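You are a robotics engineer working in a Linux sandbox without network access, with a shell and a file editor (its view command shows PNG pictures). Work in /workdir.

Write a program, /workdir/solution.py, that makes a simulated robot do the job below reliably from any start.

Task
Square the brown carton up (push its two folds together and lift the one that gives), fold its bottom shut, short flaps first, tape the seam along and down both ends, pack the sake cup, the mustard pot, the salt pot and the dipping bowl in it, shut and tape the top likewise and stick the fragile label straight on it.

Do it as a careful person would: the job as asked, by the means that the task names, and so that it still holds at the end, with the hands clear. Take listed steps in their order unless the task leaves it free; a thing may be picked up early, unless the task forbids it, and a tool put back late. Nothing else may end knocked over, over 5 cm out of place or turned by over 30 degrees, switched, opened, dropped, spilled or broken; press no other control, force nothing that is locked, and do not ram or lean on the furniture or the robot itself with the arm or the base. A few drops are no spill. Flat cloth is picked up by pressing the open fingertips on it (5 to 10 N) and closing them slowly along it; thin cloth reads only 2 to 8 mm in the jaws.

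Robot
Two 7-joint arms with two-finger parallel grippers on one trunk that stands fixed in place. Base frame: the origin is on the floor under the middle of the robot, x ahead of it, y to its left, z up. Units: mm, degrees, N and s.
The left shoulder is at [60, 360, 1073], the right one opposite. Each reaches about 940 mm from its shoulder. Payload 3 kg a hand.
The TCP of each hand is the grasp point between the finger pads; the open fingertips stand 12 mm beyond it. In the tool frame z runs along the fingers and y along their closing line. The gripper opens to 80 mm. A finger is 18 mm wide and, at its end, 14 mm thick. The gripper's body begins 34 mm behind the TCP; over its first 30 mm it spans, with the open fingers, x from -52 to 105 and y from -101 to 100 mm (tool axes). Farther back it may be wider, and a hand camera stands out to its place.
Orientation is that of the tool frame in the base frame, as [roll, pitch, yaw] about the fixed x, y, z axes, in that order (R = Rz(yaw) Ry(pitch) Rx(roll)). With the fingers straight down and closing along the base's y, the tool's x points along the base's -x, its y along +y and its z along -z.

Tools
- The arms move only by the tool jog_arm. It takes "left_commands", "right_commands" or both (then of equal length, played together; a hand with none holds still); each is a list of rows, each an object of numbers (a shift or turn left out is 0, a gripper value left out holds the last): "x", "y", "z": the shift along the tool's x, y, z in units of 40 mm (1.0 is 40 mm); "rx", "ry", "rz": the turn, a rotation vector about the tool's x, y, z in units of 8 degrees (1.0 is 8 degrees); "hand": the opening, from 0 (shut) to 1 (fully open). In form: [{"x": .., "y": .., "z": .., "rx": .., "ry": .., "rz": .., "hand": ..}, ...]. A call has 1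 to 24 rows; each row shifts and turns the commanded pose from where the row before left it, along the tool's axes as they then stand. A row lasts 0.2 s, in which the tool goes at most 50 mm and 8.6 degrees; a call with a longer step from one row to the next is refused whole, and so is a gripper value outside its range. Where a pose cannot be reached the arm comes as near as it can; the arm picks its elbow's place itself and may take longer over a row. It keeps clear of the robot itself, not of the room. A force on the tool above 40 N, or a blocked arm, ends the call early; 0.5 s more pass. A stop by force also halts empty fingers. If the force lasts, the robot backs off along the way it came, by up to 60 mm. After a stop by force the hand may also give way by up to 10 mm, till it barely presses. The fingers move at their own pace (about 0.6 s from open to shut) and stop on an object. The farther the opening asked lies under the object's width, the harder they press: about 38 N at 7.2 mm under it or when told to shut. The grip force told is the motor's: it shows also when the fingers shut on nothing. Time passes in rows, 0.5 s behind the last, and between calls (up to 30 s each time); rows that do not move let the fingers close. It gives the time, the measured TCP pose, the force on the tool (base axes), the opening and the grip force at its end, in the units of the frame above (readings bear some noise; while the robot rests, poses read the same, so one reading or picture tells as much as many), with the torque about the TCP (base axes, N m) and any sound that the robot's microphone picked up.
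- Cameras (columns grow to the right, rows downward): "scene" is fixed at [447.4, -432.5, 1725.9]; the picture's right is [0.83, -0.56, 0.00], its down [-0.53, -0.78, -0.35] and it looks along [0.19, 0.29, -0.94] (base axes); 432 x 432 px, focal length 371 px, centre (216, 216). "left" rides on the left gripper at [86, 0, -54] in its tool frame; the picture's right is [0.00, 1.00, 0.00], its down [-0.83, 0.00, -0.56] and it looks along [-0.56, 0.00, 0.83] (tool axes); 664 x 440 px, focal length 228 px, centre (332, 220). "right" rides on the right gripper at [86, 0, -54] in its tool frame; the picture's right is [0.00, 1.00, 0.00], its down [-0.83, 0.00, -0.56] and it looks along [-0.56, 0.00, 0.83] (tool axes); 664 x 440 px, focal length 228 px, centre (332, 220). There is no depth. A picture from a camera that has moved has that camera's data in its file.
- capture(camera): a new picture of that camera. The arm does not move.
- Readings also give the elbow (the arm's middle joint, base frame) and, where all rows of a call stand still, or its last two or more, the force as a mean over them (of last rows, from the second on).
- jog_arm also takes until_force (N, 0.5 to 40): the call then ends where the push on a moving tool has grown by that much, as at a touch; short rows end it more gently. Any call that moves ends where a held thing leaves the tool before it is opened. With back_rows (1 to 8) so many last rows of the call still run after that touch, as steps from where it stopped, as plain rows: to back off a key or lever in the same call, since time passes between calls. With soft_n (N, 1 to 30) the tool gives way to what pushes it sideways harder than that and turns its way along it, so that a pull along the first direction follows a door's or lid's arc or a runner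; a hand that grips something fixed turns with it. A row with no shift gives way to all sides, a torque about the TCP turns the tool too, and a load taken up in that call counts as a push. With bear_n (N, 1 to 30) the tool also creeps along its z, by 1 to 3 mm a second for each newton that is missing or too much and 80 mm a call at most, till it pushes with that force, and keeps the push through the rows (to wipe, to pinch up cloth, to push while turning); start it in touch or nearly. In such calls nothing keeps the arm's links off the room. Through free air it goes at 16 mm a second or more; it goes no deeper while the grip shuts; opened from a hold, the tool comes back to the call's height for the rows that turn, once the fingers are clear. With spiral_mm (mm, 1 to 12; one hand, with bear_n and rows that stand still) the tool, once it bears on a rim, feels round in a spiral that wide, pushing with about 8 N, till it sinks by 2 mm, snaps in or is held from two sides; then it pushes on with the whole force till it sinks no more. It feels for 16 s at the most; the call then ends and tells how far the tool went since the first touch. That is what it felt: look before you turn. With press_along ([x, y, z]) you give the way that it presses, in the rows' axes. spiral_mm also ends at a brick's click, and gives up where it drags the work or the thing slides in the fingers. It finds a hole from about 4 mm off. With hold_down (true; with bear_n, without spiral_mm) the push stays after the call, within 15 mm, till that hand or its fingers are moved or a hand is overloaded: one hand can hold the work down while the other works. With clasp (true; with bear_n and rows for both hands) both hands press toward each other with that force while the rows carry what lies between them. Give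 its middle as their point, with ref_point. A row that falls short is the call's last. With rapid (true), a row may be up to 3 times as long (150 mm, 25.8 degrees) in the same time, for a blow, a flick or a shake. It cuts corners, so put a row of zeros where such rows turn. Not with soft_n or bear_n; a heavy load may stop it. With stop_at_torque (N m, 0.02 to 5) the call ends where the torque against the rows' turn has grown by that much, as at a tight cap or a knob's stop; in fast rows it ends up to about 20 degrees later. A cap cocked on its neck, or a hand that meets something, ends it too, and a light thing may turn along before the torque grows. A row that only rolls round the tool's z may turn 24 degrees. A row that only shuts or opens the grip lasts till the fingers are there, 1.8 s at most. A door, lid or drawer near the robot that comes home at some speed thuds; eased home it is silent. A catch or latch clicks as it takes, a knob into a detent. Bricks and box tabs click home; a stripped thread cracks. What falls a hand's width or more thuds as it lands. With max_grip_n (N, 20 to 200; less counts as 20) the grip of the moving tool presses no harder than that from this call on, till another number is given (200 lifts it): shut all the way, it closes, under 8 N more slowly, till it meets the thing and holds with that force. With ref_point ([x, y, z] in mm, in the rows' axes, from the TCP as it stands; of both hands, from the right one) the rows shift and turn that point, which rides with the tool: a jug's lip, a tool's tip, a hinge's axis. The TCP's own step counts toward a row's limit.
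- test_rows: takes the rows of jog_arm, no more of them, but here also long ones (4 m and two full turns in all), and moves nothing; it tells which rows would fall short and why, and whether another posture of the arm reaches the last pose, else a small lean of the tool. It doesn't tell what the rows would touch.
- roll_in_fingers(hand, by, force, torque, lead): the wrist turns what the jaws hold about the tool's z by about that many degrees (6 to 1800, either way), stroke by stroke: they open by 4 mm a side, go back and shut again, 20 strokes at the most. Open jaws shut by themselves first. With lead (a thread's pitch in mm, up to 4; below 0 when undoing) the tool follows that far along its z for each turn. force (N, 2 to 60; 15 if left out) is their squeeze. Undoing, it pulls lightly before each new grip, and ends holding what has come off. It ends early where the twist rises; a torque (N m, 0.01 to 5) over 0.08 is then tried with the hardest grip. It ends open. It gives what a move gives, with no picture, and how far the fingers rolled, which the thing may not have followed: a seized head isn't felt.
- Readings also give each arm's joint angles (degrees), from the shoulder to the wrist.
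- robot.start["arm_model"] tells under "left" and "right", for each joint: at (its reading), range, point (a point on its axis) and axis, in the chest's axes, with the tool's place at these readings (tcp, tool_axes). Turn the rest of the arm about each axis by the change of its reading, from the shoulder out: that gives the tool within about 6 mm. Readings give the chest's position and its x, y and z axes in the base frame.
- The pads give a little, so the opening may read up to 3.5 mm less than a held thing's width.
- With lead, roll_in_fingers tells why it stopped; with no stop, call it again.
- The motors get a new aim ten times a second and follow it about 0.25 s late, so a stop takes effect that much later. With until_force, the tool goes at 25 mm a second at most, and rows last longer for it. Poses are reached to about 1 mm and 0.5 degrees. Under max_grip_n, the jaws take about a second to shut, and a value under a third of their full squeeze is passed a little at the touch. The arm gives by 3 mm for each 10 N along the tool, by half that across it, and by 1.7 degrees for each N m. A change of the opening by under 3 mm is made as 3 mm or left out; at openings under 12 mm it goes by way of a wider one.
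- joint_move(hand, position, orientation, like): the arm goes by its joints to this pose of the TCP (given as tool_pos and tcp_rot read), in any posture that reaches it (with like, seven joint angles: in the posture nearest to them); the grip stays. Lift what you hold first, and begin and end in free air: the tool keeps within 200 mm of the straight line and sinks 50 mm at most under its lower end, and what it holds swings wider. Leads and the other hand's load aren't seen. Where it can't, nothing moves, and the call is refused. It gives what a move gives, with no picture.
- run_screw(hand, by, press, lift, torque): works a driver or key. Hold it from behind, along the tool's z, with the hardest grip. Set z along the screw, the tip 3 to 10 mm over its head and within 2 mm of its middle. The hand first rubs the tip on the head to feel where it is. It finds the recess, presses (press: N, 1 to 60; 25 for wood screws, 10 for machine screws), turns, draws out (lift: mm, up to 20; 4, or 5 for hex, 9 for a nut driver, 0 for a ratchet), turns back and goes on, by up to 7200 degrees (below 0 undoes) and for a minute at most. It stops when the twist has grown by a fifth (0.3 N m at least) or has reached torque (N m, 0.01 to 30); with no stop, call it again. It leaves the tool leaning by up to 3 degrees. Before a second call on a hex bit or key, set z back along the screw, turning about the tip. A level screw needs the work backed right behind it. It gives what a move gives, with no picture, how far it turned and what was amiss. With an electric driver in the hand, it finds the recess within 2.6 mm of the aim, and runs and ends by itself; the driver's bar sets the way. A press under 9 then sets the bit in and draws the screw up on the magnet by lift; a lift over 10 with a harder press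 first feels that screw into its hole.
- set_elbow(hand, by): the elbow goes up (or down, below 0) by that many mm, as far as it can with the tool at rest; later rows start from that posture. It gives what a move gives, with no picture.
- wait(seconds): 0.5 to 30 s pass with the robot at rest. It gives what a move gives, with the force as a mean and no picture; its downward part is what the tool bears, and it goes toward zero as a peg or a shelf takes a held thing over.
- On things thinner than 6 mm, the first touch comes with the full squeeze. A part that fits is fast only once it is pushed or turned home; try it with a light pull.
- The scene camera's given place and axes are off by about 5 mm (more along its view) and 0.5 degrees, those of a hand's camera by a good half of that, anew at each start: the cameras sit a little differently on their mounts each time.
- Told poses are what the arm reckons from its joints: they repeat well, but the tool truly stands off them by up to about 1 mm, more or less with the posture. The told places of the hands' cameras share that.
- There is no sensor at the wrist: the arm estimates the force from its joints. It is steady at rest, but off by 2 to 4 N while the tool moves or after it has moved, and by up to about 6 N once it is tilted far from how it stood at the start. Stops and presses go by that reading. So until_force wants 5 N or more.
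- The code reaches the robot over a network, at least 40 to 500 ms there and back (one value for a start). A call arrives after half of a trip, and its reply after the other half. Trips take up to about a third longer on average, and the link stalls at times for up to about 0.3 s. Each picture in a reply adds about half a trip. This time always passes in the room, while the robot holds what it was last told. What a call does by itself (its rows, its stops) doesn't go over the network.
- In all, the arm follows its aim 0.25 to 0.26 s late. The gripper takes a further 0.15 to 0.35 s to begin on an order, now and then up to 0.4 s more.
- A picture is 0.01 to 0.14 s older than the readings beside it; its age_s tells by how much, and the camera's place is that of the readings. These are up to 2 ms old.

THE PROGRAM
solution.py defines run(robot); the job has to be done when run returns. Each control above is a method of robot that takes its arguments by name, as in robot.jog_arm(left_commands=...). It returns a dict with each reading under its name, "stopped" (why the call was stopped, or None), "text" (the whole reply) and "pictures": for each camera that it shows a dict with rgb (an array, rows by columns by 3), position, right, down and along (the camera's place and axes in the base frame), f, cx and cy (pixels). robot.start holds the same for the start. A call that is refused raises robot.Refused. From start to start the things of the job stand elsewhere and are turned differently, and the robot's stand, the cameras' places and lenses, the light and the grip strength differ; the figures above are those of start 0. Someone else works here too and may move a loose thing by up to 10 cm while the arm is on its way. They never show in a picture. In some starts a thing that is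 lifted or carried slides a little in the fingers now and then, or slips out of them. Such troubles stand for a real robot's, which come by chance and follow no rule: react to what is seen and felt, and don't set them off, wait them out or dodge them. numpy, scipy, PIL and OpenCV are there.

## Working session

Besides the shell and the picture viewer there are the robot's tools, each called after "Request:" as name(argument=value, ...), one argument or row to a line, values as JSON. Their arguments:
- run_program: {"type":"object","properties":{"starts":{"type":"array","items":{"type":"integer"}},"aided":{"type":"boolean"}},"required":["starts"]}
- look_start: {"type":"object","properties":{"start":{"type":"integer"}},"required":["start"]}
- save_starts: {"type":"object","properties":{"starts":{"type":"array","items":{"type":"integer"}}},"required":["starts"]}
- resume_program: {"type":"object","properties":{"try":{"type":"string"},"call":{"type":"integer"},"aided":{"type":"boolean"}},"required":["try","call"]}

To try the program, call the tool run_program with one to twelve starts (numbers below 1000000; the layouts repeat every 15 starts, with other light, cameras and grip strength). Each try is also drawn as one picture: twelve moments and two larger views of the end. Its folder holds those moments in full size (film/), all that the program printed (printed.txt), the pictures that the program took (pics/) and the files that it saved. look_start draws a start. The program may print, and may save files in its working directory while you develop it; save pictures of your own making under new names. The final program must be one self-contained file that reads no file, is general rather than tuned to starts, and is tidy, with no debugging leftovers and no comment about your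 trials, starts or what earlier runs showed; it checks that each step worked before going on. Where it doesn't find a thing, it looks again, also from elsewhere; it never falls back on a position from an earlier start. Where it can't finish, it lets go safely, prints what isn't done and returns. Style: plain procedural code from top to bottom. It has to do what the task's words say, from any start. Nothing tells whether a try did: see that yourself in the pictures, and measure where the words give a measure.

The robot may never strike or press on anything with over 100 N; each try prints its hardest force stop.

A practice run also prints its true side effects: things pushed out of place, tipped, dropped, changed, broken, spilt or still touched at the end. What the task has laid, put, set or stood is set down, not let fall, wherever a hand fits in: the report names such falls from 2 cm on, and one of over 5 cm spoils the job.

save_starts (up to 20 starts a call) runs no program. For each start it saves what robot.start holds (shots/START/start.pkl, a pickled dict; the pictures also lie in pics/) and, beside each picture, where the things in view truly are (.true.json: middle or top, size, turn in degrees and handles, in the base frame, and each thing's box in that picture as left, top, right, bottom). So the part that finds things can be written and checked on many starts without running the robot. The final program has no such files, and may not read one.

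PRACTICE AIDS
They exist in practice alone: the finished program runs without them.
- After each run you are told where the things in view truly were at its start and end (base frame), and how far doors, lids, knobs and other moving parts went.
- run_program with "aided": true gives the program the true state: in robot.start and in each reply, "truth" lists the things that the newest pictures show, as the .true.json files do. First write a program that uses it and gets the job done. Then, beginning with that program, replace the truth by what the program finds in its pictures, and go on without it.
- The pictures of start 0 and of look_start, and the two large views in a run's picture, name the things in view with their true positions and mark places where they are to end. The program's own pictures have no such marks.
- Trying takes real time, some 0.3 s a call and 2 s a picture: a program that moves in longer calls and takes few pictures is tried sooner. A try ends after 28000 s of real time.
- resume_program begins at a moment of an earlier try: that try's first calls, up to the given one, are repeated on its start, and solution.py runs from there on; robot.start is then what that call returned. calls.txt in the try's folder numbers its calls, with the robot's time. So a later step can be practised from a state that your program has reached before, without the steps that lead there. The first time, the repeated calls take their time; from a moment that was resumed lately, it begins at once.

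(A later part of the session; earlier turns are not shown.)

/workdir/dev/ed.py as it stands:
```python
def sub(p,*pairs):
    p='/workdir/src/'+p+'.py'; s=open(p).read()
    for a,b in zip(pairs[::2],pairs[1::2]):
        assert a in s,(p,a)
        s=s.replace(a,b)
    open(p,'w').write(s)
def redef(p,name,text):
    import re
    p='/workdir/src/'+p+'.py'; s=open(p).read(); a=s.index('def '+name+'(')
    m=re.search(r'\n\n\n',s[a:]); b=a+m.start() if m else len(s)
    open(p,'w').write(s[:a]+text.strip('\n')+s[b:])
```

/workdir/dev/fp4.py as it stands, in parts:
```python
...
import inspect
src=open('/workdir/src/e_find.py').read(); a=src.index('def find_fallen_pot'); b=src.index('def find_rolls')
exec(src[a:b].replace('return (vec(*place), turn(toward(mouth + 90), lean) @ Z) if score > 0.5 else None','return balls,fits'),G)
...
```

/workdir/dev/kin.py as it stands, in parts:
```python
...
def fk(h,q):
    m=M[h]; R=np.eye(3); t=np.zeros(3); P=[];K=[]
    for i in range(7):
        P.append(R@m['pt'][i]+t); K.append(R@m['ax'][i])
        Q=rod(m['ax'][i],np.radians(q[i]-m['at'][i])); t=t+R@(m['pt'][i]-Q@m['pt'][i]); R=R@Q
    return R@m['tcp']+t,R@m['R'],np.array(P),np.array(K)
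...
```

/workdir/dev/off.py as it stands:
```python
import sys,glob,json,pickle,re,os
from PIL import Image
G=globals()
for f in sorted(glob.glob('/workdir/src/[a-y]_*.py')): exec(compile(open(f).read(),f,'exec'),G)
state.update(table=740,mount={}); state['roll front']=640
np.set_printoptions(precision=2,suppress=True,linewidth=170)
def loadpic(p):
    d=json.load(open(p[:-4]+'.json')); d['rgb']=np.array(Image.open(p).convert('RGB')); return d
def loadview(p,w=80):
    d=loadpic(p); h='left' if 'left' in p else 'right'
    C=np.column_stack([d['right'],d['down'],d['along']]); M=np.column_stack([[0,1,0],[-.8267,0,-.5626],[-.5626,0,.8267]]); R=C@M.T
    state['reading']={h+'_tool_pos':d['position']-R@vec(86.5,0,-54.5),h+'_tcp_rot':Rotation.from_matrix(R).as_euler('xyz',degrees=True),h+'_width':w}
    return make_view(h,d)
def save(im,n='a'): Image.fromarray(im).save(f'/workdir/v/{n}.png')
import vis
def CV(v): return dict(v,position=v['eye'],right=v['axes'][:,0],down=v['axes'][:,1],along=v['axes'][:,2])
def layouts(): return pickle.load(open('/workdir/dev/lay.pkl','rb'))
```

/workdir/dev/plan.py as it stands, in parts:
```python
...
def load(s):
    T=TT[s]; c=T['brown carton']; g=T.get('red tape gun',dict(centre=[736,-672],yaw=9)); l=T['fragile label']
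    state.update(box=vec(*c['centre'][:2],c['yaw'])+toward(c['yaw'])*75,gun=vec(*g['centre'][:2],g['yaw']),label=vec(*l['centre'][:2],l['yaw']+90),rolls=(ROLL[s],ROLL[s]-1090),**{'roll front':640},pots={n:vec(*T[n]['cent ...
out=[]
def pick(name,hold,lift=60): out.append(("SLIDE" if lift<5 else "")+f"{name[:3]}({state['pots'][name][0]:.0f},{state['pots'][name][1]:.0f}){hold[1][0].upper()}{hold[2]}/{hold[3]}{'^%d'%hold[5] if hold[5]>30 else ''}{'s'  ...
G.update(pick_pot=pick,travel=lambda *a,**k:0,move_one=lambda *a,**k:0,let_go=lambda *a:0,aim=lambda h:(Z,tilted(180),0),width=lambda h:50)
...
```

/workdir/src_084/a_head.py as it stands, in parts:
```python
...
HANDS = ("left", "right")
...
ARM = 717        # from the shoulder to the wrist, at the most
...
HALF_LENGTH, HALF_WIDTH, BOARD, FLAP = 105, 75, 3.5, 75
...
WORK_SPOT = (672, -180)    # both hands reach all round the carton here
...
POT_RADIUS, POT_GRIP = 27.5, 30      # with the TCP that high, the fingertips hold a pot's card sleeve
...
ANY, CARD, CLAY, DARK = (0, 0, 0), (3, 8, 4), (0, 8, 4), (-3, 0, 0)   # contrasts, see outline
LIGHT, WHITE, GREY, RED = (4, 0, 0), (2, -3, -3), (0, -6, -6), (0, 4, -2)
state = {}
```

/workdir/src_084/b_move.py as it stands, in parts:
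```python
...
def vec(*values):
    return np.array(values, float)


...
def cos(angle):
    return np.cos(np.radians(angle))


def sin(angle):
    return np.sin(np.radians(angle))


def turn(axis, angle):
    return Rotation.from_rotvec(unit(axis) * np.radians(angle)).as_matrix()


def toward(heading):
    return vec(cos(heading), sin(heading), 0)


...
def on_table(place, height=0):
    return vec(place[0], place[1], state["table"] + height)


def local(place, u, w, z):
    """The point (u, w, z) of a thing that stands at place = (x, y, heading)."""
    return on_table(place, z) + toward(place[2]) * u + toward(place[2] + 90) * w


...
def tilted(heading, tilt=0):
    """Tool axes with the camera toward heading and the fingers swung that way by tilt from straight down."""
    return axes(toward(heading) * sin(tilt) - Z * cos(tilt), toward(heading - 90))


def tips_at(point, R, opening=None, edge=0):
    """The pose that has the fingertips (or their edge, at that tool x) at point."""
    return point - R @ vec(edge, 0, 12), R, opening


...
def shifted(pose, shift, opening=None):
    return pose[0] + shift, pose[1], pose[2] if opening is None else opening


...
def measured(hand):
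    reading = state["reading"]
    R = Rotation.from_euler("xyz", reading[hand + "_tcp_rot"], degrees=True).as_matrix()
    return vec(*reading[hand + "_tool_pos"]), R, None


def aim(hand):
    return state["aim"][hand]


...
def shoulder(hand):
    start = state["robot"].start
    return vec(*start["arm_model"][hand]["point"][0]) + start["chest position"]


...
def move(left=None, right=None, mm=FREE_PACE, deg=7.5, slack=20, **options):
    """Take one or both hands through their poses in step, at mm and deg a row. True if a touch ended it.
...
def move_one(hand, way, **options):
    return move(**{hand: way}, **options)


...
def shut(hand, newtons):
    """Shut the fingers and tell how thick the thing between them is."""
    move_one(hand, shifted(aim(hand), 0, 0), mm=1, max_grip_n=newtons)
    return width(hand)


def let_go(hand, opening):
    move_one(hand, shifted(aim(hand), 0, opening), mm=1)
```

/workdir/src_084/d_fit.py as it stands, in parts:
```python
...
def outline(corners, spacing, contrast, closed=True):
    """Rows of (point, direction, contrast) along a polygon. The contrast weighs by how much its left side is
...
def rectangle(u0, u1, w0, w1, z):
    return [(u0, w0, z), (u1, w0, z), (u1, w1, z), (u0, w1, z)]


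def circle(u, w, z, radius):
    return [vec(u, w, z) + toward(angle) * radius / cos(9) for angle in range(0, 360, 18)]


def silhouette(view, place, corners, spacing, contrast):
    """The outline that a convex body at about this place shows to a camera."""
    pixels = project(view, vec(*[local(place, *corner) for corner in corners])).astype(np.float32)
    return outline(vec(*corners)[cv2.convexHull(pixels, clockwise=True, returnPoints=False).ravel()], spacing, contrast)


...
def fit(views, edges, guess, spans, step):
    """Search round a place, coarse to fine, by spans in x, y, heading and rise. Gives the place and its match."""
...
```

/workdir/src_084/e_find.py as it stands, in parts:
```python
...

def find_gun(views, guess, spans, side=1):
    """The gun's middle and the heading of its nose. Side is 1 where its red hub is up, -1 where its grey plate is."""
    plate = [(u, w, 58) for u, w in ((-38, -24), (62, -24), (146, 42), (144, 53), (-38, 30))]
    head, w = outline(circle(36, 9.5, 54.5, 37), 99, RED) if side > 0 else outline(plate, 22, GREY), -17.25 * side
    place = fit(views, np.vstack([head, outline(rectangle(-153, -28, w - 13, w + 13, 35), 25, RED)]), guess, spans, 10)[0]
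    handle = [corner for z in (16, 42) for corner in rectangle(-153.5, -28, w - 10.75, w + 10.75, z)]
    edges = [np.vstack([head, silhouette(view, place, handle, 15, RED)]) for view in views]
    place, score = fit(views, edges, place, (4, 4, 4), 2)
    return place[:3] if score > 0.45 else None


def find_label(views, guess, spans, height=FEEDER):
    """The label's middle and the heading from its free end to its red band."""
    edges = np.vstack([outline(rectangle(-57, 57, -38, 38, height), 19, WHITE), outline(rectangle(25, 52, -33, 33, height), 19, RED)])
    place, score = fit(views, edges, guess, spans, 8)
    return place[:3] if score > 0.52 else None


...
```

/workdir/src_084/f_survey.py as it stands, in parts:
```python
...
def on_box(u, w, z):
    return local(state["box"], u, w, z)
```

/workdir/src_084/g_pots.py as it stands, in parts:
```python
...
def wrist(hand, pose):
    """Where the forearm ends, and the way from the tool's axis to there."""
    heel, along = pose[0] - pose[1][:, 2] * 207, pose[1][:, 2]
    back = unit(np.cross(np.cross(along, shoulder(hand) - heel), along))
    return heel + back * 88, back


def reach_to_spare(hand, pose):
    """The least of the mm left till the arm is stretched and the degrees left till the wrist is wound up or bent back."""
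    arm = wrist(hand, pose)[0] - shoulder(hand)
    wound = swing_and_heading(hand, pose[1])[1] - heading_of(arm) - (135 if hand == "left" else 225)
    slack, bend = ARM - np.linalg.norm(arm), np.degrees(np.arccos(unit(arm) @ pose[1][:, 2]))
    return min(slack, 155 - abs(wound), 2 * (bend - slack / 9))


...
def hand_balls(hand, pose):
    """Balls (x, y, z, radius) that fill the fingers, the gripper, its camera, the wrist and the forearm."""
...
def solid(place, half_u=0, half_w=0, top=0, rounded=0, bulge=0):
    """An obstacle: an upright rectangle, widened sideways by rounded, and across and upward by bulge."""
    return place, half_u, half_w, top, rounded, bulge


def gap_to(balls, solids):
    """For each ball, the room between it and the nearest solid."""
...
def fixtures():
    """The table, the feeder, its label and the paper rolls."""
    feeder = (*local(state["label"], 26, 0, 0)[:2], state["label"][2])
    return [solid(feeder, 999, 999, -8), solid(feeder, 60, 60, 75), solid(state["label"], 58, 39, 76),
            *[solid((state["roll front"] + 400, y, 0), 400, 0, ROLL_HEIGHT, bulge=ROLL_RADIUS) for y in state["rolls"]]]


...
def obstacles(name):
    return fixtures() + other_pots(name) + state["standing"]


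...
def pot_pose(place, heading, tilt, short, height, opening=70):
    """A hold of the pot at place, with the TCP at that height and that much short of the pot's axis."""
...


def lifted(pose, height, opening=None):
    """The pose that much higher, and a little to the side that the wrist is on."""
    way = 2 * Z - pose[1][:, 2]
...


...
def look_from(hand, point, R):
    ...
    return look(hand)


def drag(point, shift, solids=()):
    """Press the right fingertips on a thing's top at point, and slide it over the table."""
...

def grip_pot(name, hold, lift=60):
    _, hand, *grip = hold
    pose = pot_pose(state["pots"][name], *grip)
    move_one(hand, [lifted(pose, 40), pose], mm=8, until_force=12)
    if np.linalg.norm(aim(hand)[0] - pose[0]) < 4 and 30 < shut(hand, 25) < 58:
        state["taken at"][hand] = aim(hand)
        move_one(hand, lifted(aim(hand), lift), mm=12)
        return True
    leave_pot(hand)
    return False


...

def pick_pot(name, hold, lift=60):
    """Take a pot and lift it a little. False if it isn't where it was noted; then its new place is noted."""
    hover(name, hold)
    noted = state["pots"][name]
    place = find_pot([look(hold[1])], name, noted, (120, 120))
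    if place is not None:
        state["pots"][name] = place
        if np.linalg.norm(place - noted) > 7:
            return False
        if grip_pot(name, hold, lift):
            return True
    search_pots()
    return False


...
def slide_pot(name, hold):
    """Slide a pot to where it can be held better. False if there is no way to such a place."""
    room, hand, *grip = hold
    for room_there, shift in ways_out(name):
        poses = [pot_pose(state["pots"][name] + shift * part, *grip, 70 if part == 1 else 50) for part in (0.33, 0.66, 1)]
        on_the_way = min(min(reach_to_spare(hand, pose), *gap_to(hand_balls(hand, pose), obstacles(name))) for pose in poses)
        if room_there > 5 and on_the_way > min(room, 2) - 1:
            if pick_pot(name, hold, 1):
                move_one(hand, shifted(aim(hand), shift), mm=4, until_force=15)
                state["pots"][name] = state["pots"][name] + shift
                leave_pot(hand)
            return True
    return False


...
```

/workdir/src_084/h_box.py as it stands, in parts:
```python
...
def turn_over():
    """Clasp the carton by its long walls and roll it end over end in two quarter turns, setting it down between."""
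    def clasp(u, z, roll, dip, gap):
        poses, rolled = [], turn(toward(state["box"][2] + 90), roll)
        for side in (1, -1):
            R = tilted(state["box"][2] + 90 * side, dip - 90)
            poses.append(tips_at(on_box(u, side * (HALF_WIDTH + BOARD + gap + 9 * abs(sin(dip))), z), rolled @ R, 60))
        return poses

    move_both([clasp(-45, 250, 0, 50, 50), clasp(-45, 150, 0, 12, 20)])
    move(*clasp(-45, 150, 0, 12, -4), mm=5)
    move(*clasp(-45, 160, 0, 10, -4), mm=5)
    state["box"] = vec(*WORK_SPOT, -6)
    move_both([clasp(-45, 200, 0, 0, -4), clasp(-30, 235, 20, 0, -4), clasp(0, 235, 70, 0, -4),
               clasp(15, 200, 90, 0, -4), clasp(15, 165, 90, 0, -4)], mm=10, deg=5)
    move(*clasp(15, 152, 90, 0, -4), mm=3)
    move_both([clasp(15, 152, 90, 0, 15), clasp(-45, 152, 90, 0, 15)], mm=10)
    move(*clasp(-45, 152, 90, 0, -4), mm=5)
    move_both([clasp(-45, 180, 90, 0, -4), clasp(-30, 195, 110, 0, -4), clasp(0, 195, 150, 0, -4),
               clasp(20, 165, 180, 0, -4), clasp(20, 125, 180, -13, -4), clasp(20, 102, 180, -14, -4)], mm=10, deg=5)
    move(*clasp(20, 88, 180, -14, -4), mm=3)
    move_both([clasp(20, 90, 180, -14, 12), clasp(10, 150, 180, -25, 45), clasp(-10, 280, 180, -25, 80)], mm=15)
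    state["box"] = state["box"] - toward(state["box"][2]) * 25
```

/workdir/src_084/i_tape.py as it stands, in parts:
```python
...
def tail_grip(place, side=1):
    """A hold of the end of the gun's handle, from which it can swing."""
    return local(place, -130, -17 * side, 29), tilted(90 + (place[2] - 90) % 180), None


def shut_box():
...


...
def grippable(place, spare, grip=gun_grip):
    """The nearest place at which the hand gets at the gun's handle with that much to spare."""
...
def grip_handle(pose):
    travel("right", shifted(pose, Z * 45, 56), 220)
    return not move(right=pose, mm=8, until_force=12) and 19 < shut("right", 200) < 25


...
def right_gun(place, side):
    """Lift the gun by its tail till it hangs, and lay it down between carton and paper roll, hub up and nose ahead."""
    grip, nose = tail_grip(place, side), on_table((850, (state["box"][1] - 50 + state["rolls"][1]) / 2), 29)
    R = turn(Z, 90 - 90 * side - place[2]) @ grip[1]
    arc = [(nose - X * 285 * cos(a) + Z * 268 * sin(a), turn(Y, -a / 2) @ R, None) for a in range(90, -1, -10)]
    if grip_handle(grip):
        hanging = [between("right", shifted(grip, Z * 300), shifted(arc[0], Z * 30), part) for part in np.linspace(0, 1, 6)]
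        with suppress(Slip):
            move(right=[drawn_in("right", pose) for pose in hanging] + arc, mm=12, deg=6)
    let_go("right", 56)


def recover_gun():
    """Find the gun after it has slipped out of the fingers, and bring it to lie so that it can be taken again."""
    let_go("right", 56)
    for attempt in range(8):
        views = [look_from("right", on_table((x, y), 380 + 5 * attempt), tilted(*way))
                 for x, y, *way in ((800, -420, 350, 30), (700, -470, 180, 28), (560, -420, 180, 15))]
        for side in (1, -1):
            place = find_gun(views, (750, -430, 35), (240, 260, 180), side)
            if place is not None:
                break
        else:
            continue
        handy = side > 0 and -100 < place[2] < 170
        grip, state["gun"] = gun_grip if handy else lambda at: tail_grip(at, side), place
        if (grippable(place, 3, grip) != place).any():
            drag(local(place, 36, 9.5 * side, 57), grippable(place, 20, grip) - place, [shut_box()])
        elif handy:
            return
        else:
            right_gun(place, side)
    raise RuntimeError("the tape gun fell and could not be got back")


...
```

View /workdir/v/a.png

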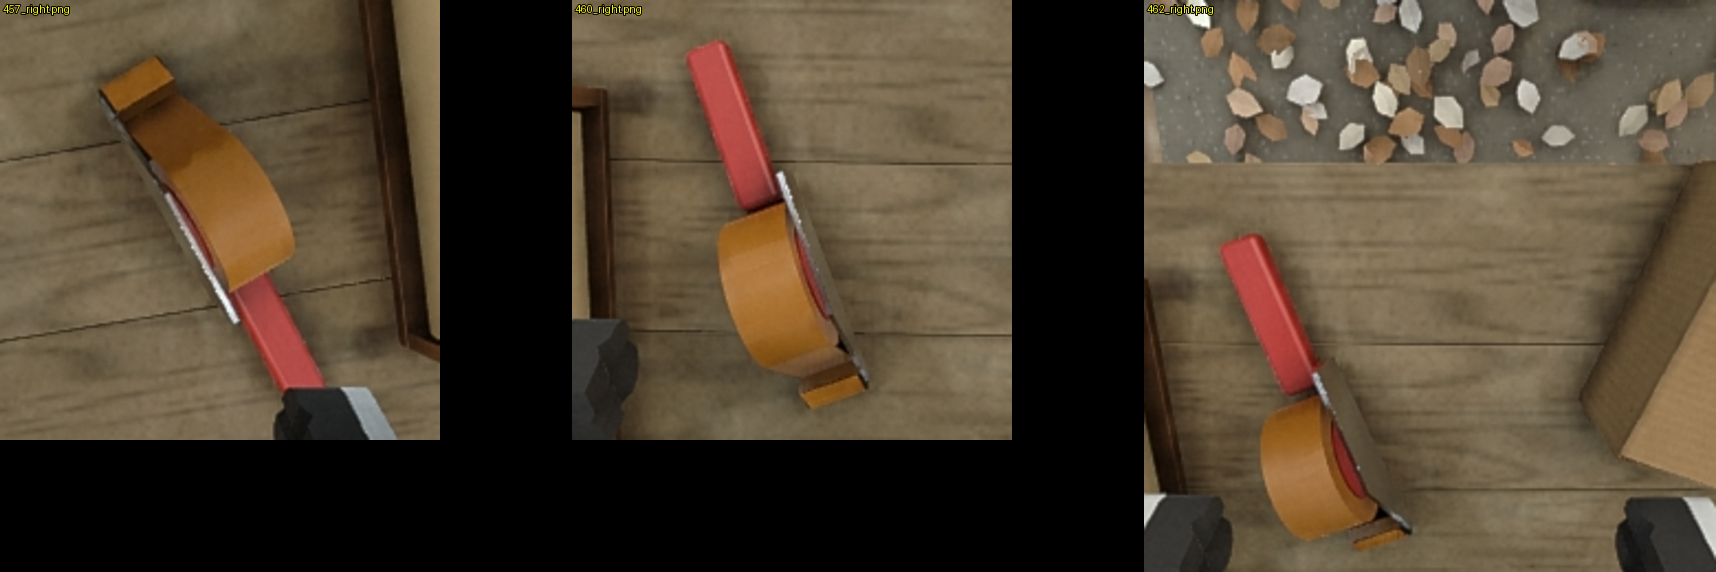

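```bash
cd /workdir/dev; cat > ug.py <<'EOF'
from off import *
import time
st=pickle.load(open('../runs/085_start47/at_tape_top.pkl','rb')); state.update(table=st['table'],mount=st['mount'])
P=sorted(glob.glob('../runs/085_start47/pics/*_right.png'))[-25:-1]
def find_upright_gun(views, guess, spans):
    arcs = [[(36 + side * 53 * cos(a), side * 25, 57 + 53 * sin(a)) for a in range(0, 181, 18)] for side in (1, -1)]
    edges = np.vstack([outline(rectangle(-153, -28, -13, 13, 28), 25, RED), *(outline(arc, 99, CLAY, False) for arc in arcs)])
    return fit(views, edges, guess, spans, 10)
for k in (0,9,21):
    V=[loadview(p) for p in P[k:k+3]]; t=time.time(); print(find_upright_gun(V,(750,-430,35),(240,260,180)),time.time()-t)
    for side in (1,-1):
        plate = [(u, w, 58) for u, w in ((-38, -24), (62, -24), (146, 42), (144, 53), (-38, 30))]
        head, w = outline(circle(36, 9.5, 54.5, 37), 99, RED) if side > 0 else outline(plate, 22, GREY), -17.25 * side
        print('   lying',side,fit(V, np.vstack([head, outline(rectangle(-153, -28, w - 13, w + 13, 35), 25, RED)]), (750,-430,35),(240,260,180), 10))
P=[p for p in sorted(glob.glob('../runs/085_start47/pics/*_right.png'))[:6]]
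print('lying gun as upright',find_upright_gun([loadview(p) for p in P[1:4]],(750,-430,35),(240,260,180)))
EOF
python ug.py
```

```text
(array([ 749.69, -520.  ,   21.02,    0.  ]), np.float64(0.4828285121686849)) 2.102884531021118
   lying 1 (array([ 751.25, -501.88,   19.2 ,    0.  ]), np.float64(0.23153990836868157))
   lying -1 (array([ 577.81, -564.06,  199.92,    0.  ]), np.float64(0.31263767538890863))
(array([ 750.  , -520.31,   20.75,    0.  ]), np.float64(0.5010879305868394)) 2.193204641342163
   lying 1 (array([ 751.25, -502.19,   19.2 ,    0.  ]), np.float64(0.22858357448364355))
   lying -1 (array([ 577.81, -565.31,  200.58,    0.  ]), np.float64(0.296639989588359))
(array([ 750.  , -520.  ,   21.02,    0.  ]), np.float64(0.5069529561973882)) 2.1470515727996826
   lying 1 (array([ 748.75, -502.5 ,   19.48,    0.  ]), np.float64(0.22678144547730036))
   lying -1 (array([ 577.5 , -564.69,  200.14,    0.  ]), np.float64(0.25903444365321476))
lying gun as upright (array([ 596.56, -513.12,  189.56,    0.  ]), np.float64(0.24007922552894848))
```

```bash
cd /workdir/dev; cat > tov.py <<'EOF'
from plan import *
def poses(y):
    def clasp(u, z, roll, dip, gap):
        poses, rolled = [], turn(toward(state["box"][2] + 90), roll)
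        for side in (1, -1):
            R = tilted(state["box"][2] + 90 * side, dip - 90)
            poses.append(tips_at(on_box(u, side * (HALF_WIDTH + BOARD + gap + 9 * abs(sin(dip))), z), rolled @ R, 60))
        return poses
    state['box']=vec(676,-180,-20); P=[clasp(-45, 250, 0, 50, 50), clasp(-45, 150, 0, 12, 20),clasp(-45, 160, 0, 10, -4)]
    state['box']=vec(672,y,-6)
    return P+[clasp(-45, 200, 0, 0, -4),clasp(15, 152, 90, 0, 15), clasp(-45, 152, 90, 0, 15),clasp(20, 165, 180, 0, -4),clasp(20, 88, 180, -14, -4),clasp(20, 90, 180, -14, 12), clasp(10, 150, 180, -25, 45), clasp(-10, 280, 180, -25, 80)]
for s,y in ((7,-180),(7,-220),(7,-260),(0,-180),(0,-220),(4,-180)):
    load(s); P=poses(y)
    print(s,y,'L',[int(gap_to(hand_balls('left',p[0]),fixtures()[3:]).min()) for p in P],'reach',[int(ARM-np.linalg.norm(wrist('left',p[0])[0]-shoulder('left'))) for p in P[3:]],'R',[int(gap_to(hand_balls('right',p[1]),[solid((*local(state['gun'],36,9,0)[:2],0),top=58,rounded=55)]).min()) for p in P][5:9])
EOF
python tov.py; grep -h "find_roll" ../runs/085_start52/log.txt; grep -h -c "leant" ../runs/08[0-5]*/log.txt | sort | uniq -c;  grep -H "leant" ../runs/0[78]*/log.txt | cut -c9-130 | tail
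```

```text
7 -180 L [153, 45, 59, 66, 25, 20, 48, 40, 27, 78, 178] reach [142, 80, 136, 74, 65, 70, 105, 138] R [161, 140, 131, 120]
7 -220 L [153, 45, 59, 96, 59, 54, 81, 74, 61, 97, 185] reach [124, 65, 120, 57, 48, 54, 90, 125] R [138, 113, 101, 93]
7 -260 L [153, 45, 59, 129, 93, 90, 115, 110, 96, 121, 197] reach [105, 48, 102, 39, 30, 37, 73, 110] R [119, 92, 76, 71]
0 -180 L [189, 75, 92, 103, 66, 62, 89, 83, 70, 105, 190] reach [142, 80, 136, 74, 65, 70, 105, 138] R [259, 210, 202, 198]
0 -220 L [189, 75, 92, 137, 101, 99, 123, 119, 105, 130, 203] reach [124, 65, 120, 57, 48, 54, 90, 125] R [249, 197, 188, 180]
4 -180 L [348, 243, 262, 282, 249, 251, 268, 266, 257, 263, 298] reach [142, 80, 136, 74, 65, 70, 105, 138] R [116, 77, 22, 24]
   find_roll_front [] -> 640.75
     37 0
      5 1
      4 2
080_start43/log.txt:253 set_in:12 R[2,0,-1]w65 the right forearm leant on something, up to 4 N C[619,-259,792]/98/90 bt=-4
080_start57/log.txt:244 lay_gun:2 R[-1,-1,-2]w22 the right forearm leant on something, up to 4 N stopped in row 9 (right h
085_start46/log.txt:259 set_in:10 R[4,2,1]w53 the right forearm leant on something, up to 4 N C[619,-270,792]/96/90 bt=-43
085_start46/log.txt:260 set_in:12 R[3,0,1]w64 the right forearm leant on something, up to 6 N C[618,-270,792]/96/90 bt=-43
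085_start52/log.txt:196 turn_over:16 L[-1,-2,2]w60 R[-7,-1,2]w60 the left wrist leant on something, up to 11 N stopped in 
085_start55/log.txt:297 set_in:10 R[2,3,1]w55 the right forearm leant on something, up to 5 N C[614,-275,792]/96/90 bt=-44
085_start55/log.txt:298 set_in:12 R[0,3,1]w66 the right forearm leant on something, up to 7 N C[614,-275,792]/97/90 bt=-44
085_start56/log.txt:287 set_in:12 R[-1,-1,-1]w65 the right forearm leant on something, up to 6 N C[615,-274,792]/95/90 bt=
085_start59/log.txt:297 set_in:10 R[3,0,6]w53 the right forearm leant on something, up to 4 N bt=-43 ft=-77 lt=-27 lw=88 b
085_start59/log.txt:298 set_in:12 R[2,0,2]w64 the right forearm leant on something, up to 4 N bt=-43 ft=-77 lt=-27 lw=88 s
```

```bash
cd /workdir/dev; cat > t.py <<'EOF'
from kin import *
import glob
for r in ('085_start52','080_start37','085_start45'):
    D=pickle.load(open(f'../runs/{r}/dev.pkl','rb')); st=pickle.load(open(f'../runs/{r}/at_open_top.pkl','rb')); print(r,st['rolls'])
    for q in D['q']:
        if q[1]=='turn_over':
            p,R,P,K=fk('left',q[2]); print('  ',q[0],np.round(q[2]).astype(int),'tcp',p.round(),'j6',P[5].round(),'ax6',K[5].round(2))
EOF
python t.py | cut -c1-150 | awk 'NR<9 || (NR>13 && NR<22)'; grep -h "turn_over:16" ../runs/0[78]*_start{7,22,37}/log.txt | cut -c1-120
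```

```text
085_start52 (np.float64(239.0625), np.float64(-850.9375))
   190 [   4   57   23   79   65   71 -129] tcp [668. -58. 893.] j6 [665. 145. 990.] ax6 [-0.54  0.36 -0.76]
   191 [   5   57   24   78   66   69 -129] tcp [662. -75. 893.] j6 [659. 128. 990.] ax6 [-0.54  0.36 -0.76]
   192 [   4   57   24   78   66   70 -129] tcp [662. -75. 901.] j6 [661. 130. 992.] ax6 [-0.55  0.34 -0.77]
   193 [  2  55  30  82  82  64 -52] tcp [693. -90. 953.] j6 [ 651.  123. 1013.] ax6 [-0.69  0.07 -0.72]
   194 [  3  61  28  77  81  65 -46] tcp [697. -92. 904.] j6 [657. 121. 966.] ax6 [-0.71  0.07 -0.7 ]
   195 [  4  63  28  76  80  64 -46] tcp [698. -92. 893.] j6 [659. 120. 957.] ax6 [-0.71  0.08 -0.7 ]
   196 [  0  54  28  92  85  65 -54] tcp [644. -71. 892.] j6 [615. 140. 964.] ax6 [-0.8   0.09 -0.59]Traceback (most recent call last):
  File "/workdir/dev/t.py", line 4, in <module>
    D=pickle.load(open(f'../runs/{r}/dev.pkl','rb')); st=pickle.load(open(f'../runs/{r}/at_open_top.pkl','rb')); print(r,st['rolls'])
                                                                     ~~~~^^^^^^^^^^^^^^^^^^^^^^^^^^^^^^^^^^^^^
FileNotFoundError: [Errno 2] No such file or directory: '../runs/080_start37/at_open_top.pkl'
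grep: ../runs/0[78]*_start22/log.txt: No such file or directory
```

```bash
cd /workdir/dev; cat > e30.py <<'EOF'
from ed import *
sub('e_find','''def find_label(''','''def find_upright_gun(views, guess, spans):
    """The gun's middle and the heading of its nose, where it stands on its edge."""
    rims = [[(36 + side * 53 * cos(a), side * 25, 57 + 53 * sin(a)) for a in range(0, 181, 18)] for side in (1, -1)]
    edges = [outline(rectangle(-153, -28, -13, 13, 28), 25, RED), *(outline(rim, 99, CLAY, False) for rim in rims)]
    place, score = fit(views, np.vstack(edges), guess, spans, 10)
    return place[:3] if score > 0.35 else None


def find_label(''')
sub('i_tape','''def recover_gun():''','''def topple_gun(place):
    """Pull the upright gun over by the top of its tape roll, onto its plate if there is room."""
    def room(side):
        balls = vec(*[(*local(place, u, 70 * side, 30), 35) for u in (-120, 36, 140)])
        return min(0, *gap_to(balls, [fixtures()[-1], shut_box()]))

    drag(local(place, 36, 0, 110), toward(place[2] + 90) * 70 * max((1, -1), key=room), [shut_box()])


def recover_gun():''')
sub('i_tape','''    let_go("right", 56)
    for attempt in range(8):
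        views''','''    region = (750, -430, 35), (240, 260, 180)
    let_go("right", 56)
    for attempt in range(8):
        views''','''            place = find_gun(views, (750, -430, 35), (240, 260, 180), side)
            if place is not None:
                break
        else:
            continue''','''            place = find_gun(views, *region, side)
            if place is not None:
                break
        else:
            if (place := find_upright_gun(views, *region)) is not None:
                topple_gun(place)
            continue''')
sub('h_box','''    state["box"] = vec(*WORK_SPOT, -6)''','''    state["box"] = vec(WORK_SPOT[0], np.clip(state["rolls"][0] - 480, -240, WORK_SPOT[1]), -6)   # the left wrist clears the roll''')
sub('g_pots','''def grip_pot(name, hold, lift=60):''','''def away_from_edge(name, hand):
    """The shift that takes a gripped pot clear of the table's front edge, over which it might roll if it slipped."""
    def free(shift):
        pose, ball = shifted(aim(hand), shift, 54), (*on_table(place + shift, 30), POT_RADIUS)
        return min(reach_to_spare(hand, pose), *gap_to(np.vstack([hand_balls(hand, pose), ball]), solids)) > 3

    place, solids = state["pots"][name], obstacles(name)[1:]
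    shifts = [toward(way) * far for way in range(-60, 61, 15) for far in range(0, 141, 20)]
    shifts.sort(key=lambda shift: np.linalg.norm(shift) / 3 - min(place[0] + shift[0], 700))
    return next(shift for shift in shifts if not shift.any() or all(free(shift * k / 4 + Z * 14) for k in range(1, 5)))


def grip_pot(name, hold, lift=True):''','''        move_one(hand, lifted(aim(hand), lift), mm=12)
        return True''','''        if lift:
            inward = shifted(lifted(aim(hand), 14), away_from_edge(name, hand))
            move_one(hand, [lifted(aim(hand), 14), inward, lifted(inward, 46)], mm=12)
        return True''','def pick_pot(name, hold, lift=60):','def pick_pot(name, hold, lift=True):','''            if pick_pot(name, hold, 1):
                move_one(hand, shifted(aim(hand), shift), mm=4''','''            if pick_pot(name, hold, lift=False):
                move_one(hand, [shifted(aim(hand), Z + way) for way in (0, shift)], mm=4''')
EOF
python e30.py; grep -n "def pick_pot" -A2 ../src/g_pots.py
python - <<'EOF'
s=open('plan.py').read()
s=s.replace('def pick(name,hold,lift=60): out.append(("SLIDE" if lift<5 else "")+','def pick(name,hold,lift=True):\n    G["aim"]=lambda h:pot_pose(state["pots"][name],*hold[2:]); e=away_from_edge(name,hold[1])[0]\n    out.append(("SLIDE" if not lift else f"+{e:.0f}" if e else "")+')
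open('plan.py','w').write(s)
EOF
python plan.py | sed -E 's/,-?[0-9]+\)[LR][^ *]*/)/g'
```

```text
215:def pick_pot(name, hold, lift=True):
216-    """Take a pot and lift it a little. False if it isn't where it was noted; then its new place is noted."""
217-    hover(name, hold)
0 drag101 +60dip(639) sal(787) | +35dip(639)* +39mus(655)* sal(759) +39sal(640)* sak(710)* 2s
1 drag0 dip(888) +14sal(687) mus(776) | +35dip(655)* +20mus(595)* sal(703)* +57sak(595)* 2s
2 drag0 dip(766) sal(733) | +40dip(660)* +99mus(576)* sal(768)* sak(866) +52sak(640)* 1s
3 drag0 | dip(762)* SLIDEmus(667) +19mus(690) +40mus(640)* +42sal(657)* +39sak(661)* 2s
4 drag0 sal(793) dip(798) | +10dip(691)* mus(771) +58mus(643)* +35sal(667) +58sal(643)* +121sak(583)* 3s
5 drag0 sal(779) +77sak(624) | +69dip(614) +20dip(674)* mus(709)* sal(794)* +71sak(626)* 1s
6 drag26 sal(788) mus(887) dip(788) | +60dip(640)* mus(784)* +35sal(664)* sak(798) +52sak(640)* 3s
7 drag52 sal(910) +20sak(678) dip(777) | dip(728)* +17mus(596)* +20sal(680)* +39sak(632)* 3s
8 drag57 sak(710) | +77dip(596)* mus(730) mus(744)* +69sal(636)* sak(704)* 1s
9 drag35 +39sak(662) | dip(790)* +70mus(629)* sal(759) sal(736)* +52sak(641)* 1s
10 drag42 mus(783) sak(721) sal(767) | +17dip(639) dip(723)* +57mus(639)* sal(723) +58sal(640)* sak(747)* 5s
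11 drag66 mus(824) | dip(711) +35dip(640)* mus(760)* sal(781)* +52sak(650)* 1s
12 drag0 sak(728) SLIDEmus(748) | +19dip(656)* mus(748) +60mus(640)* +39sal(661) +60sal(640)* sak(724)* 3s
13 drag0 | +52dip(649)* mus(718) +52mus(637)* sal(894) +52sal(637)* +69sak(625)* 1s
14 drag83 +20sak(676) mus(789) | dip(722)* +52mus(640)* sal(754) +20sal(676)* +35sak(640)* 2s
```

```bash
cd /workdir/dev; cat > x_gun.py <<'EOF'

def regun():
    state['aim']={h:measured(h) for h in HANDS}
    recover_gun()
STEPS=[regun,tape_top,stick_label,return_gun]
EOF
echo "find_upright_gun away_from_edge" >> watch; ./build from=085_start47:tape_top:regun add=x_gun.py
```

```text
resume 085_start47 call 339
built 1799
```

Request:
resume_program(
  try="085_start47",
  call=346,
  aided=true,
)

```text
start 47: the program ran to its end; ended at 1423 s after 100 calls; force stops 0; side effects: pk carton back top is still touched; pk carton front top is still touched; picture: runs/086_start47/film.png
truly, at the start (base frame, mm): brown carton middle [712.0, -91.0, 742.0], turned -84.0 degrees; sake cup middle [866.0, 35.0, 760.0], turned 104.0 degrees; brown carton inside top [668.0, -95.0, 818.0], turned -84.0 degrees; mustard pot middle [576.0, 194.0, 761.0], turned -72.0 degrees; salt pot middle [733.0, 301.0, 759.0], turned 41.0 degrees; dipping bowl middle [766.0, 90.0, 757.0], turned -19.0 degrees; fragile label middle [887.0, 215.0, 815.0], turned -108.0 degrees; brown carton back bottom flap middle [641.0, -249.0, 751.0], turned to 0.0 degrees (shut 90.0, open 0.0); brown carton front bottom flap middle [624.0, -100.0, 742.0], turned to 0.0 degrees (shut 90.0, open 0.0); brown carton left bottom flap middle [625.0, -70.0, 748.0], turned to 0.0 degrees (shut 90.0, open 0.0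); brown carton back wall middle [729.0, -240.0, 751.0], turned to 178.0 degrees (shut 90.0, open 0.0); brown carton left wall middle [709.0, -61.0, 748.0], turned to 2.0 degrees (shut 90.0, open 0.0); brown carton back top flap middle [817.0, -230.0, 751.0], turned to 0.0 degrees (shut 90.0, open 0.0); brown carton front top flap middle [801.0, -81.0, 742.0], turned to 0.0 degrees (shut 90.0, open 0.0); brown carton left top flap middle [794.0, -51.0, 748.0], turned to 0.0 degrees (shut 90.0, open 0.0); red tape gun middle [755.0, -463.0, 769.0], turned 10.0 degrees
truly, at the end (base frame, mm): brown carton middle [650.0, -251.0, 792.0], turned 160.0 degrees; fragile label middle [887.0, 215.0, 815.0], turned -108.0 degrees; brown carton right top flap middle [609.0, -153.0, 840.0], turned to 89.4 degrees (shut 90.0, open 0.0); brown carton back top flap middle [683.0, -139.0, 851.0], turned to 78.0 degrees (shut 90.0, open 0.0); brown carton front top flap middle [663.0, -216.0, 851.0], turned to 77.6 degrees (shut 90.0, open 0.0); brown carton right wall middle [572.0, -141.0, 792.0], turned to 87.5 degrees (shut 90.0, open 0.0); red tape gun middle [744.0, -406.0, 786.0], turned 54.0 degrees; brown carton back wall middle [696.0, -104.0, 792.0], turned to 92.5 degrees (shut 90.0, open 0.0); brown carton left top flap middle [737.0, -202.0, 840.0], turned to 89.4 degrees (shut 90.0, open 0.0); brown carton left wall middle [774.0, -213.0, 792.0], turned to 87.5 degrees (shut 90.0, open 0.0); carton leaflet middle [1095.0, -126.0, 873.0], turned -75.0 degrees; scrap crock middle [1170.0, -500.0, 824.0], turned -90.0 degrees
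truly, parts that move: brown carton back bottom flap turns from 90 (shut) to 0 (open) degrees: 0 at the start, -0.7 to 90.3 on the way, 90 at the end; brown carton front bottom flap turns from 90 (shut) to 0 (open) degrees: 0 at the start, 0 to 90.3 on the way, 90 at the end; brown carton left bottom flap turns from 90 (shut) to 0 (open) degrees: 0 at the start, 0 to 147.5 on the way, 89.7 at the end; brown carton back wall turns from 90 (shut) to 0 (open) degrees: 178 at the start, 45.4 to 178 on the way, 92.5 at the end; brown carton left wall turns from 90 (shut) to 0 (open) degrees: 2 at the start, 2 to 134.6 on the way, 87.5 at the end; brown carton back top flap turns from 90 (shut) to 0 (open) degrees: 0 at the start, -89 to 90.3 on the way, 78 at the end; brown carton front top flap turns from 90 (shut) to 0 (open) degrees: 0 at the start, -88.9 to 90.5 on the way, 77.6 at the end; brown carton left top flap turns from 90 (shut) to 0 (open) degrees: 0 at the start, -60.9 to 126.7 on the way, 89.4 at the end
FAILED in regun 436 RuntimeError('the tape gun fell and could not be got back')
```

```bash
cd /workdir/dev; grep -E "drag|upright|gun\[" ../runs/086_start47/log.txt | sed -E 's/ C\[[^ ]*//; s/ [a-z]{2}=-?[0-9]+//g' | cut -c1-130 | head -40
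```

```text
340 recover_gun:3 R[-1,-2,1]w56  bowl[731,-246,765] labe[887,215,815]/-108 must[588,-190,769] gun[748,-518,786]/21t90 cup[661,-217
   find_upright_gun [] -> [ 749.7 -520.    21. ]
349 drag:8 R[1,-1,1]w40 
350 drag:9 R[0,-1,2]w40 stopped in row 15 (right hand): the force on the tool changed by as much as was asked; the commanded pose 
351 drag:10 R[-1,-2,7]w40  gun[731,-470,786]/38t90
352 drag:11 R[0,-2,1]w40 
   find_upright_gun [] -> [ 736.9 -467.5   39. ]
361 drag:8 R[0,-1,0]w40 
362 drag:9 R[0,-1,1]w40 stopped in row 13 (right hand): the force on the tool changed by as much as was asked; the commanded pose 
363 drag:10 R[0,-2,5]w40  gun[698,-431,786]/56t90
364 drag:11 R[-1,-1,0]w40  gun[697,-430,786]/56t90
   find_upright_gun [] -> [ 699.4 -430.3   57.8]
373 drag:8 R[0,-2,1]w40 
374 drag:9 R[-1,-2,1]w40 stopped in row 14 (right hand): the force on the tool changed by as much as was asked; the commanded pose
375 drag:10 R[-1,-1,8]w40  gun[744,-463,786]/40t90
376 drag:11 R[-1,-1,0]w40 
   find_upright_gun [] -> [ 750.6 -461.6   39.8]
385 drag:8 R[-1,-1,0]w40 
386 drag:9 R[0,-1,1]w40 stopped in row 15 (right hand): the force on the tool changed by as much as was asked; the commanded pose 
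387 drag:10 R[1,-2,7]w40  gun[713,-423,786]/57t90
388 drag:11 R[0,-1,0]w40  gun[713,-422,786]/57t90
   find_upright_gun [] -> [ 715.  -422.8   58.1]
397 drag:8 R[0,-1,1]w40 
398 drag:9 R[-1,-2,1]w40 stopped in row 15 (right hand): the force on the tool changed by as much as was asked; the commanded pose
399 drag:10 R[-2,1,7]w40  gun[761,-456,786]/40t90
400 drag:11 R[0,-1,-1]w40 
   find_upright_gun [] -> [ 763.8 -458.1   39.8]
409 drag:8 R[0,-1,0]w40 
410 drag:9 R[0,-2,0]w40 stopped in row 15 (right hand): the force on the tool changed by as much as was asked; the commanded pose 
411 drag:10 R[1,-3,6]w40  gun[730,-416,786]/56t88
412 drag:11 R[1,-1,1]w40  gun[730,-416,786]/56t90
   find_upright_gun [] -> [ 731.6 -415.9   57.3]
421 drag:8 R[0,-1,0]w40 
422 drag:9 R[0,-1,0]w40 stopped in row 14 (right hand): the force on the tool changed by as much as was asked; the commanded pose 
423 drag:10 R[-2,0,6]w40  gun[774,-447,786]/37t90
424 drag:11 R[0,-1,0]w40 
   find_upright_gun [] -> [ 777.5 -448.8   37.4]
433 drag:8 R[0,-2,0]w40 
434 drag:9 R[-2,-2,1]w40 stopped in row 16 (right hand): the force on the tool changed by as much as was asked; the commanded pose
435 drag:10 R[1,-3,6]w40  gun[744,-406,786]/54t89 salt[683,-152,763]
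```

```bash
cd /workdir/dev; cat > e31.py <<'EOF'
from ed import *
import re
s=open('../src/e_find.py').read(); a=s.index('def find_upright_gun'); b=s.index('def find_label('); open('../src/e_find.py','w').write(s[:a]+s[b:])
redef('e_find','find_gun','''def find_gun(views, guess, spans, side=1):
    """The gun's middle and the heading of its nose. Side is 1 where its red hub is up, -1 where its grey plate is,
    and 0 where it stands on its edge."""
    plate = [(u, w, 58) for u, w in ((-38, -24), (62, -24), (146, 42), (144, 53), (-38, 30))]
    rims = [[(36 + way * 53 * cos(a), way * 25, 57 + 53 * sin(a)) for a in range(0, 181, 18)] for way in (1, -1)]
    head = {1: outline(circle(36, 9.5, 54.5, 37), 99, RED), -1: outline(plate, 22, GREY),
            0: np.vstack([outline(rim, 99, CLAY, False) for rim in rims])}[side]
    w, middle = -17.25 * side, 29 if side else 19
    place = fit(views, np.vstack([head, outline(rectangle(-153, -28, w - 13, w + 13, middle + 6), 25, RED)]), guess, spans, 10)[0]
    handle = [corner for z in (-13, 13) for corner in rectangle(-153.5, -28, w - 10.75, w + 10.75, middle + z)]
    edges = [np.vstack([head, silhouette(view, place, handle, 15, RED)]) for view in views]
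    place, score = fit(views, edges, place, (4, 4, 4), 2)
    return place[:3] if score > (0.45 if side else 0.37) else None
''')
redef('i_tape','topple_gun','''def topple_gun(place):
    """Take the upright gun by its tail and tip it over, onto its plate if there is room."""
    def room(side):
        balls = vec(*[(*local(place, u, 70 * side, 30), 35) for u in (-120, 36, 140)])
        return min(0, *gap_to(balls, [fixtures()[-1], shut_box()]))

    grip, side = tail_grip(place, 0), max((1, -1), key=room)
    if grip_handle(grip):
        with suppress(Slip):
            move(right=(grip[0] + Z * 45, turn(toward(place[2]), -42 * side) @ grip[1], None), mm=6, deg=5)
    let_go("right", 56)
''')
redef('i_tape','recover_gun','''def recover_gun():
    """Find the gun after it has slipped out of the fingers, and bring it to lie so that it can be taken again."""
    let_go("right", 56)
    for attempt in range(8):
        views = [look_from("right", on_table((x, y), 380 + 5 * attempt), tilted(*way))
                 for x, y, *way in ((800, -420, 350, 30), (700, -470, 180, 28), (560, -420, 180, 15))]
        for side in (1, -1, 0):
            place = find_gun(views, (750, -430, 35), (240, 260, 180), side)
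            if place is not None:
                break
        else:
            continue
        handy = side > 0 and -100 < place[2] < 170
        grip, state["gun"] = gun_grip if handy else lambda at: tail_grip(at, side), place
        if (grippable(place, 3, grip) != place).any():
            drag(local(place, 36, 9.5 * side, 57 if side else 110), grippable(place, 20, grip) - place, [shut_box()])
        elif handy:
            return
        elif side:
            right_gun(place, side)
        else:
            topple_gun(place)
    raise RuntimeError("the tape gun fell and could not be got back")
''')
sub('i_tape','local(place, -130, -17 * side, 29)','local(place, -130, -17 * side, 29 if side else 19)','19 < shut("right", 200) < 25','19 < shut("right", 200) < 29')
EOF
python e31.py; cat > ug.py <<'EOF'
from off import *
st=pickle.load(open('../runs/085_start47/at_tape_top.pkl','rb')); state.update(table=st['table'],mount=st['mount'])
src=open('/workdir/src/e_find.py').read(); a=src.index('def find_gun'); b=src.index('def find_label(')
exec(src[a:b].replace('return place[:3] if score > (0.45 if side else 0.37) else None','return place[:3],round(score,2)'),G)
P=sorted(glob.glob('../runs/086_start47/pics/*_right.png'))[-25:-1]
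for k in (0,3,6,21):
    V=[loadview(p) for p in P[k:k+3]]; print([find_gun(V,(750,-430,35),(240,260,180),s) for s in (1,-1,0)])
EOF
python ug.py | sed 's/array//g; s/np.float64//g'; ./build from=085_start47:tape_top:regun add=x_gun.py
```

```text
[None, None, ([ 750.69, -520.62,   21.76])]
[None, None, ([ 737.38, -467.5 ,   39.43])]
[None, None, ([ 699.12, -431.38,   58.44])]
[None, None, ([ 778.31, -449.06,   38.28])]
resume 085_start47 call 339
built 1798
```

Request:
resume_program(
  try="085_start47",
  call=346,
  aided=true,
)

```text
start 47: the program ran to its end; ended at 1372 s after 99 calls; force stops 0; side effects: none; picture: runs/087_start47/film.png
truly, at the start (base frame, mm): brown carton middle [712.0, -91.0, 742.0], turned -84.0 degrees; sake cup middle [866.0, 35.0, 760.0], turned 104.0 degrees; brown carton inside top [668.0, -95.0, 818.0], turned -84.0 degrees; mustard pot middle [576.0, 194.0, 761.0], turned -72.0 degrees; salt pot middle [733.0, 301.0, 759.0], turned 41.0 degrees; dipping bowl middle [766.0, 90.0, 757.0], turned -19.0 degrees; fragile label middle [887.0, 215.0, 815.0], turned -108.0 degrees; brown carton back bottom flap middle [641.0, -249.0, 751.0], turned to 0.0 degrees (shut 90.0, open 0.0); brown carton front bottom flap middle [624.0, -100.0, 742.0], turned to 0.0 degrees (shut 90.0, open 0.0); brown carton left bottom flap middle [625.0, -70.0, 748.0], turned to 0.0 degrees (shut 90.0, open 0.0); brown carton back wall middle [729.0, -240.0, 751.0], turned to 178.0 degrees (shut 90.0, open 0.0); brown carton left wall middle [709.0, -61.0, 748.0], turned to 2.0 degrees (shut 90.0, open 0.0); brown carton back top flap middle [817.0, -230.0, 751.0], turned to 0.0 degrees (shut 90.0, open 0.0); brown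 carton front top flap middle [801.0, -81.0, 742.0], turned to 0.0 degrees (shut 90.0, open 0.0); brown carton left top flap middle [794.0, -51.0, 748.0], turned to 0.0 degrees (shut 90.0, open 0.0); red tape gun middle [755.0, -463.0, 769.0], turned 10.0 degrees
truly, at the end (base frame, mm): brown carton middle [652.0, -250.0, 792.0], turned 160.0 degrees; fragile label middle [684.0, -139.0, 845.0], turned -110.0 degrees; red tape gun middle [754.0, -463.0, 769.0], turned 10.0 degrees; brown carton right top flap middle [612.0, -152.0, 839.0], turned to 89.9 degrees (shut 90.0, open 0.0); brown carton front top flap middle [665.0, -214.0, 843.0], turned to 90.1 degrees (shut 90.0, open 0.0); brown carton back top flap middle [686.0, -140.0, 843.0], turned to 90.2 degrees (shut 90.0, open 0.0); brown carton left top flap middle [740.0, -202.0, 839.0], turned to 89.9 degrees (shut 90.0, open 0.0); brown carton right wall middle [575.0, -140.0, 792.0], turned to 87.6 degrees (shut 90.0, open 0.0); brown carton left wall middle [776.0, -213.0, 792.0], turned to 87.6 degrees (shut 90.0, open 0.0); brown carton back wall middle [699.0, -104.0, 792.0], turned to 92.4 degrees (shut 90.0, open 0.0)
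truly, parts that move: brown carton back bottom flap turns from 90 (shut) to 0 (open) degrees: 0 at the start, 0 to 90 on the way, 90 at the end; brown carton front bottom flap turns from 90 (shut) to 0 (open) degrees: 0 at the start, 0 to 90 on the way, 90 at the end; brown carton left bottom flap turns from 90 (shut) to 0 (open) degrees: 0 at the start, 0 to 89.7 on the way, 89.7 at the end; brown carton back wall turns from 90 (shut) to 0 (open) degrees: 178 at the start, 92.4 to 178 on the way, 92.4 at the end; brown carton left wall turns from 90 (shut) to 0 (open) degrees: 2 at the start, 2 to 87.6 on the way, 87.6 at the end; brown carton back top flap turns from 90 (shut) to 0 (open) degrees: 0 at the start, 0 to 90.3 on the way, 90.2 at the end; brown carton front top flap turns from 90 (shut) to 0 (open) degrees: 0 at the start, 0 to 90.3 on the way, 90.1 at the end; brown carton left top flap turns from 90 (shut) to 0 (open) degrees: 0 at the start, 0 to 90 on the way, 89.9 at the end
OK to return_gun 438
```

```bash
cd /workdir; rm -rf src_088; cp -r src src_088; dev/build
```

```text
built 1793
```

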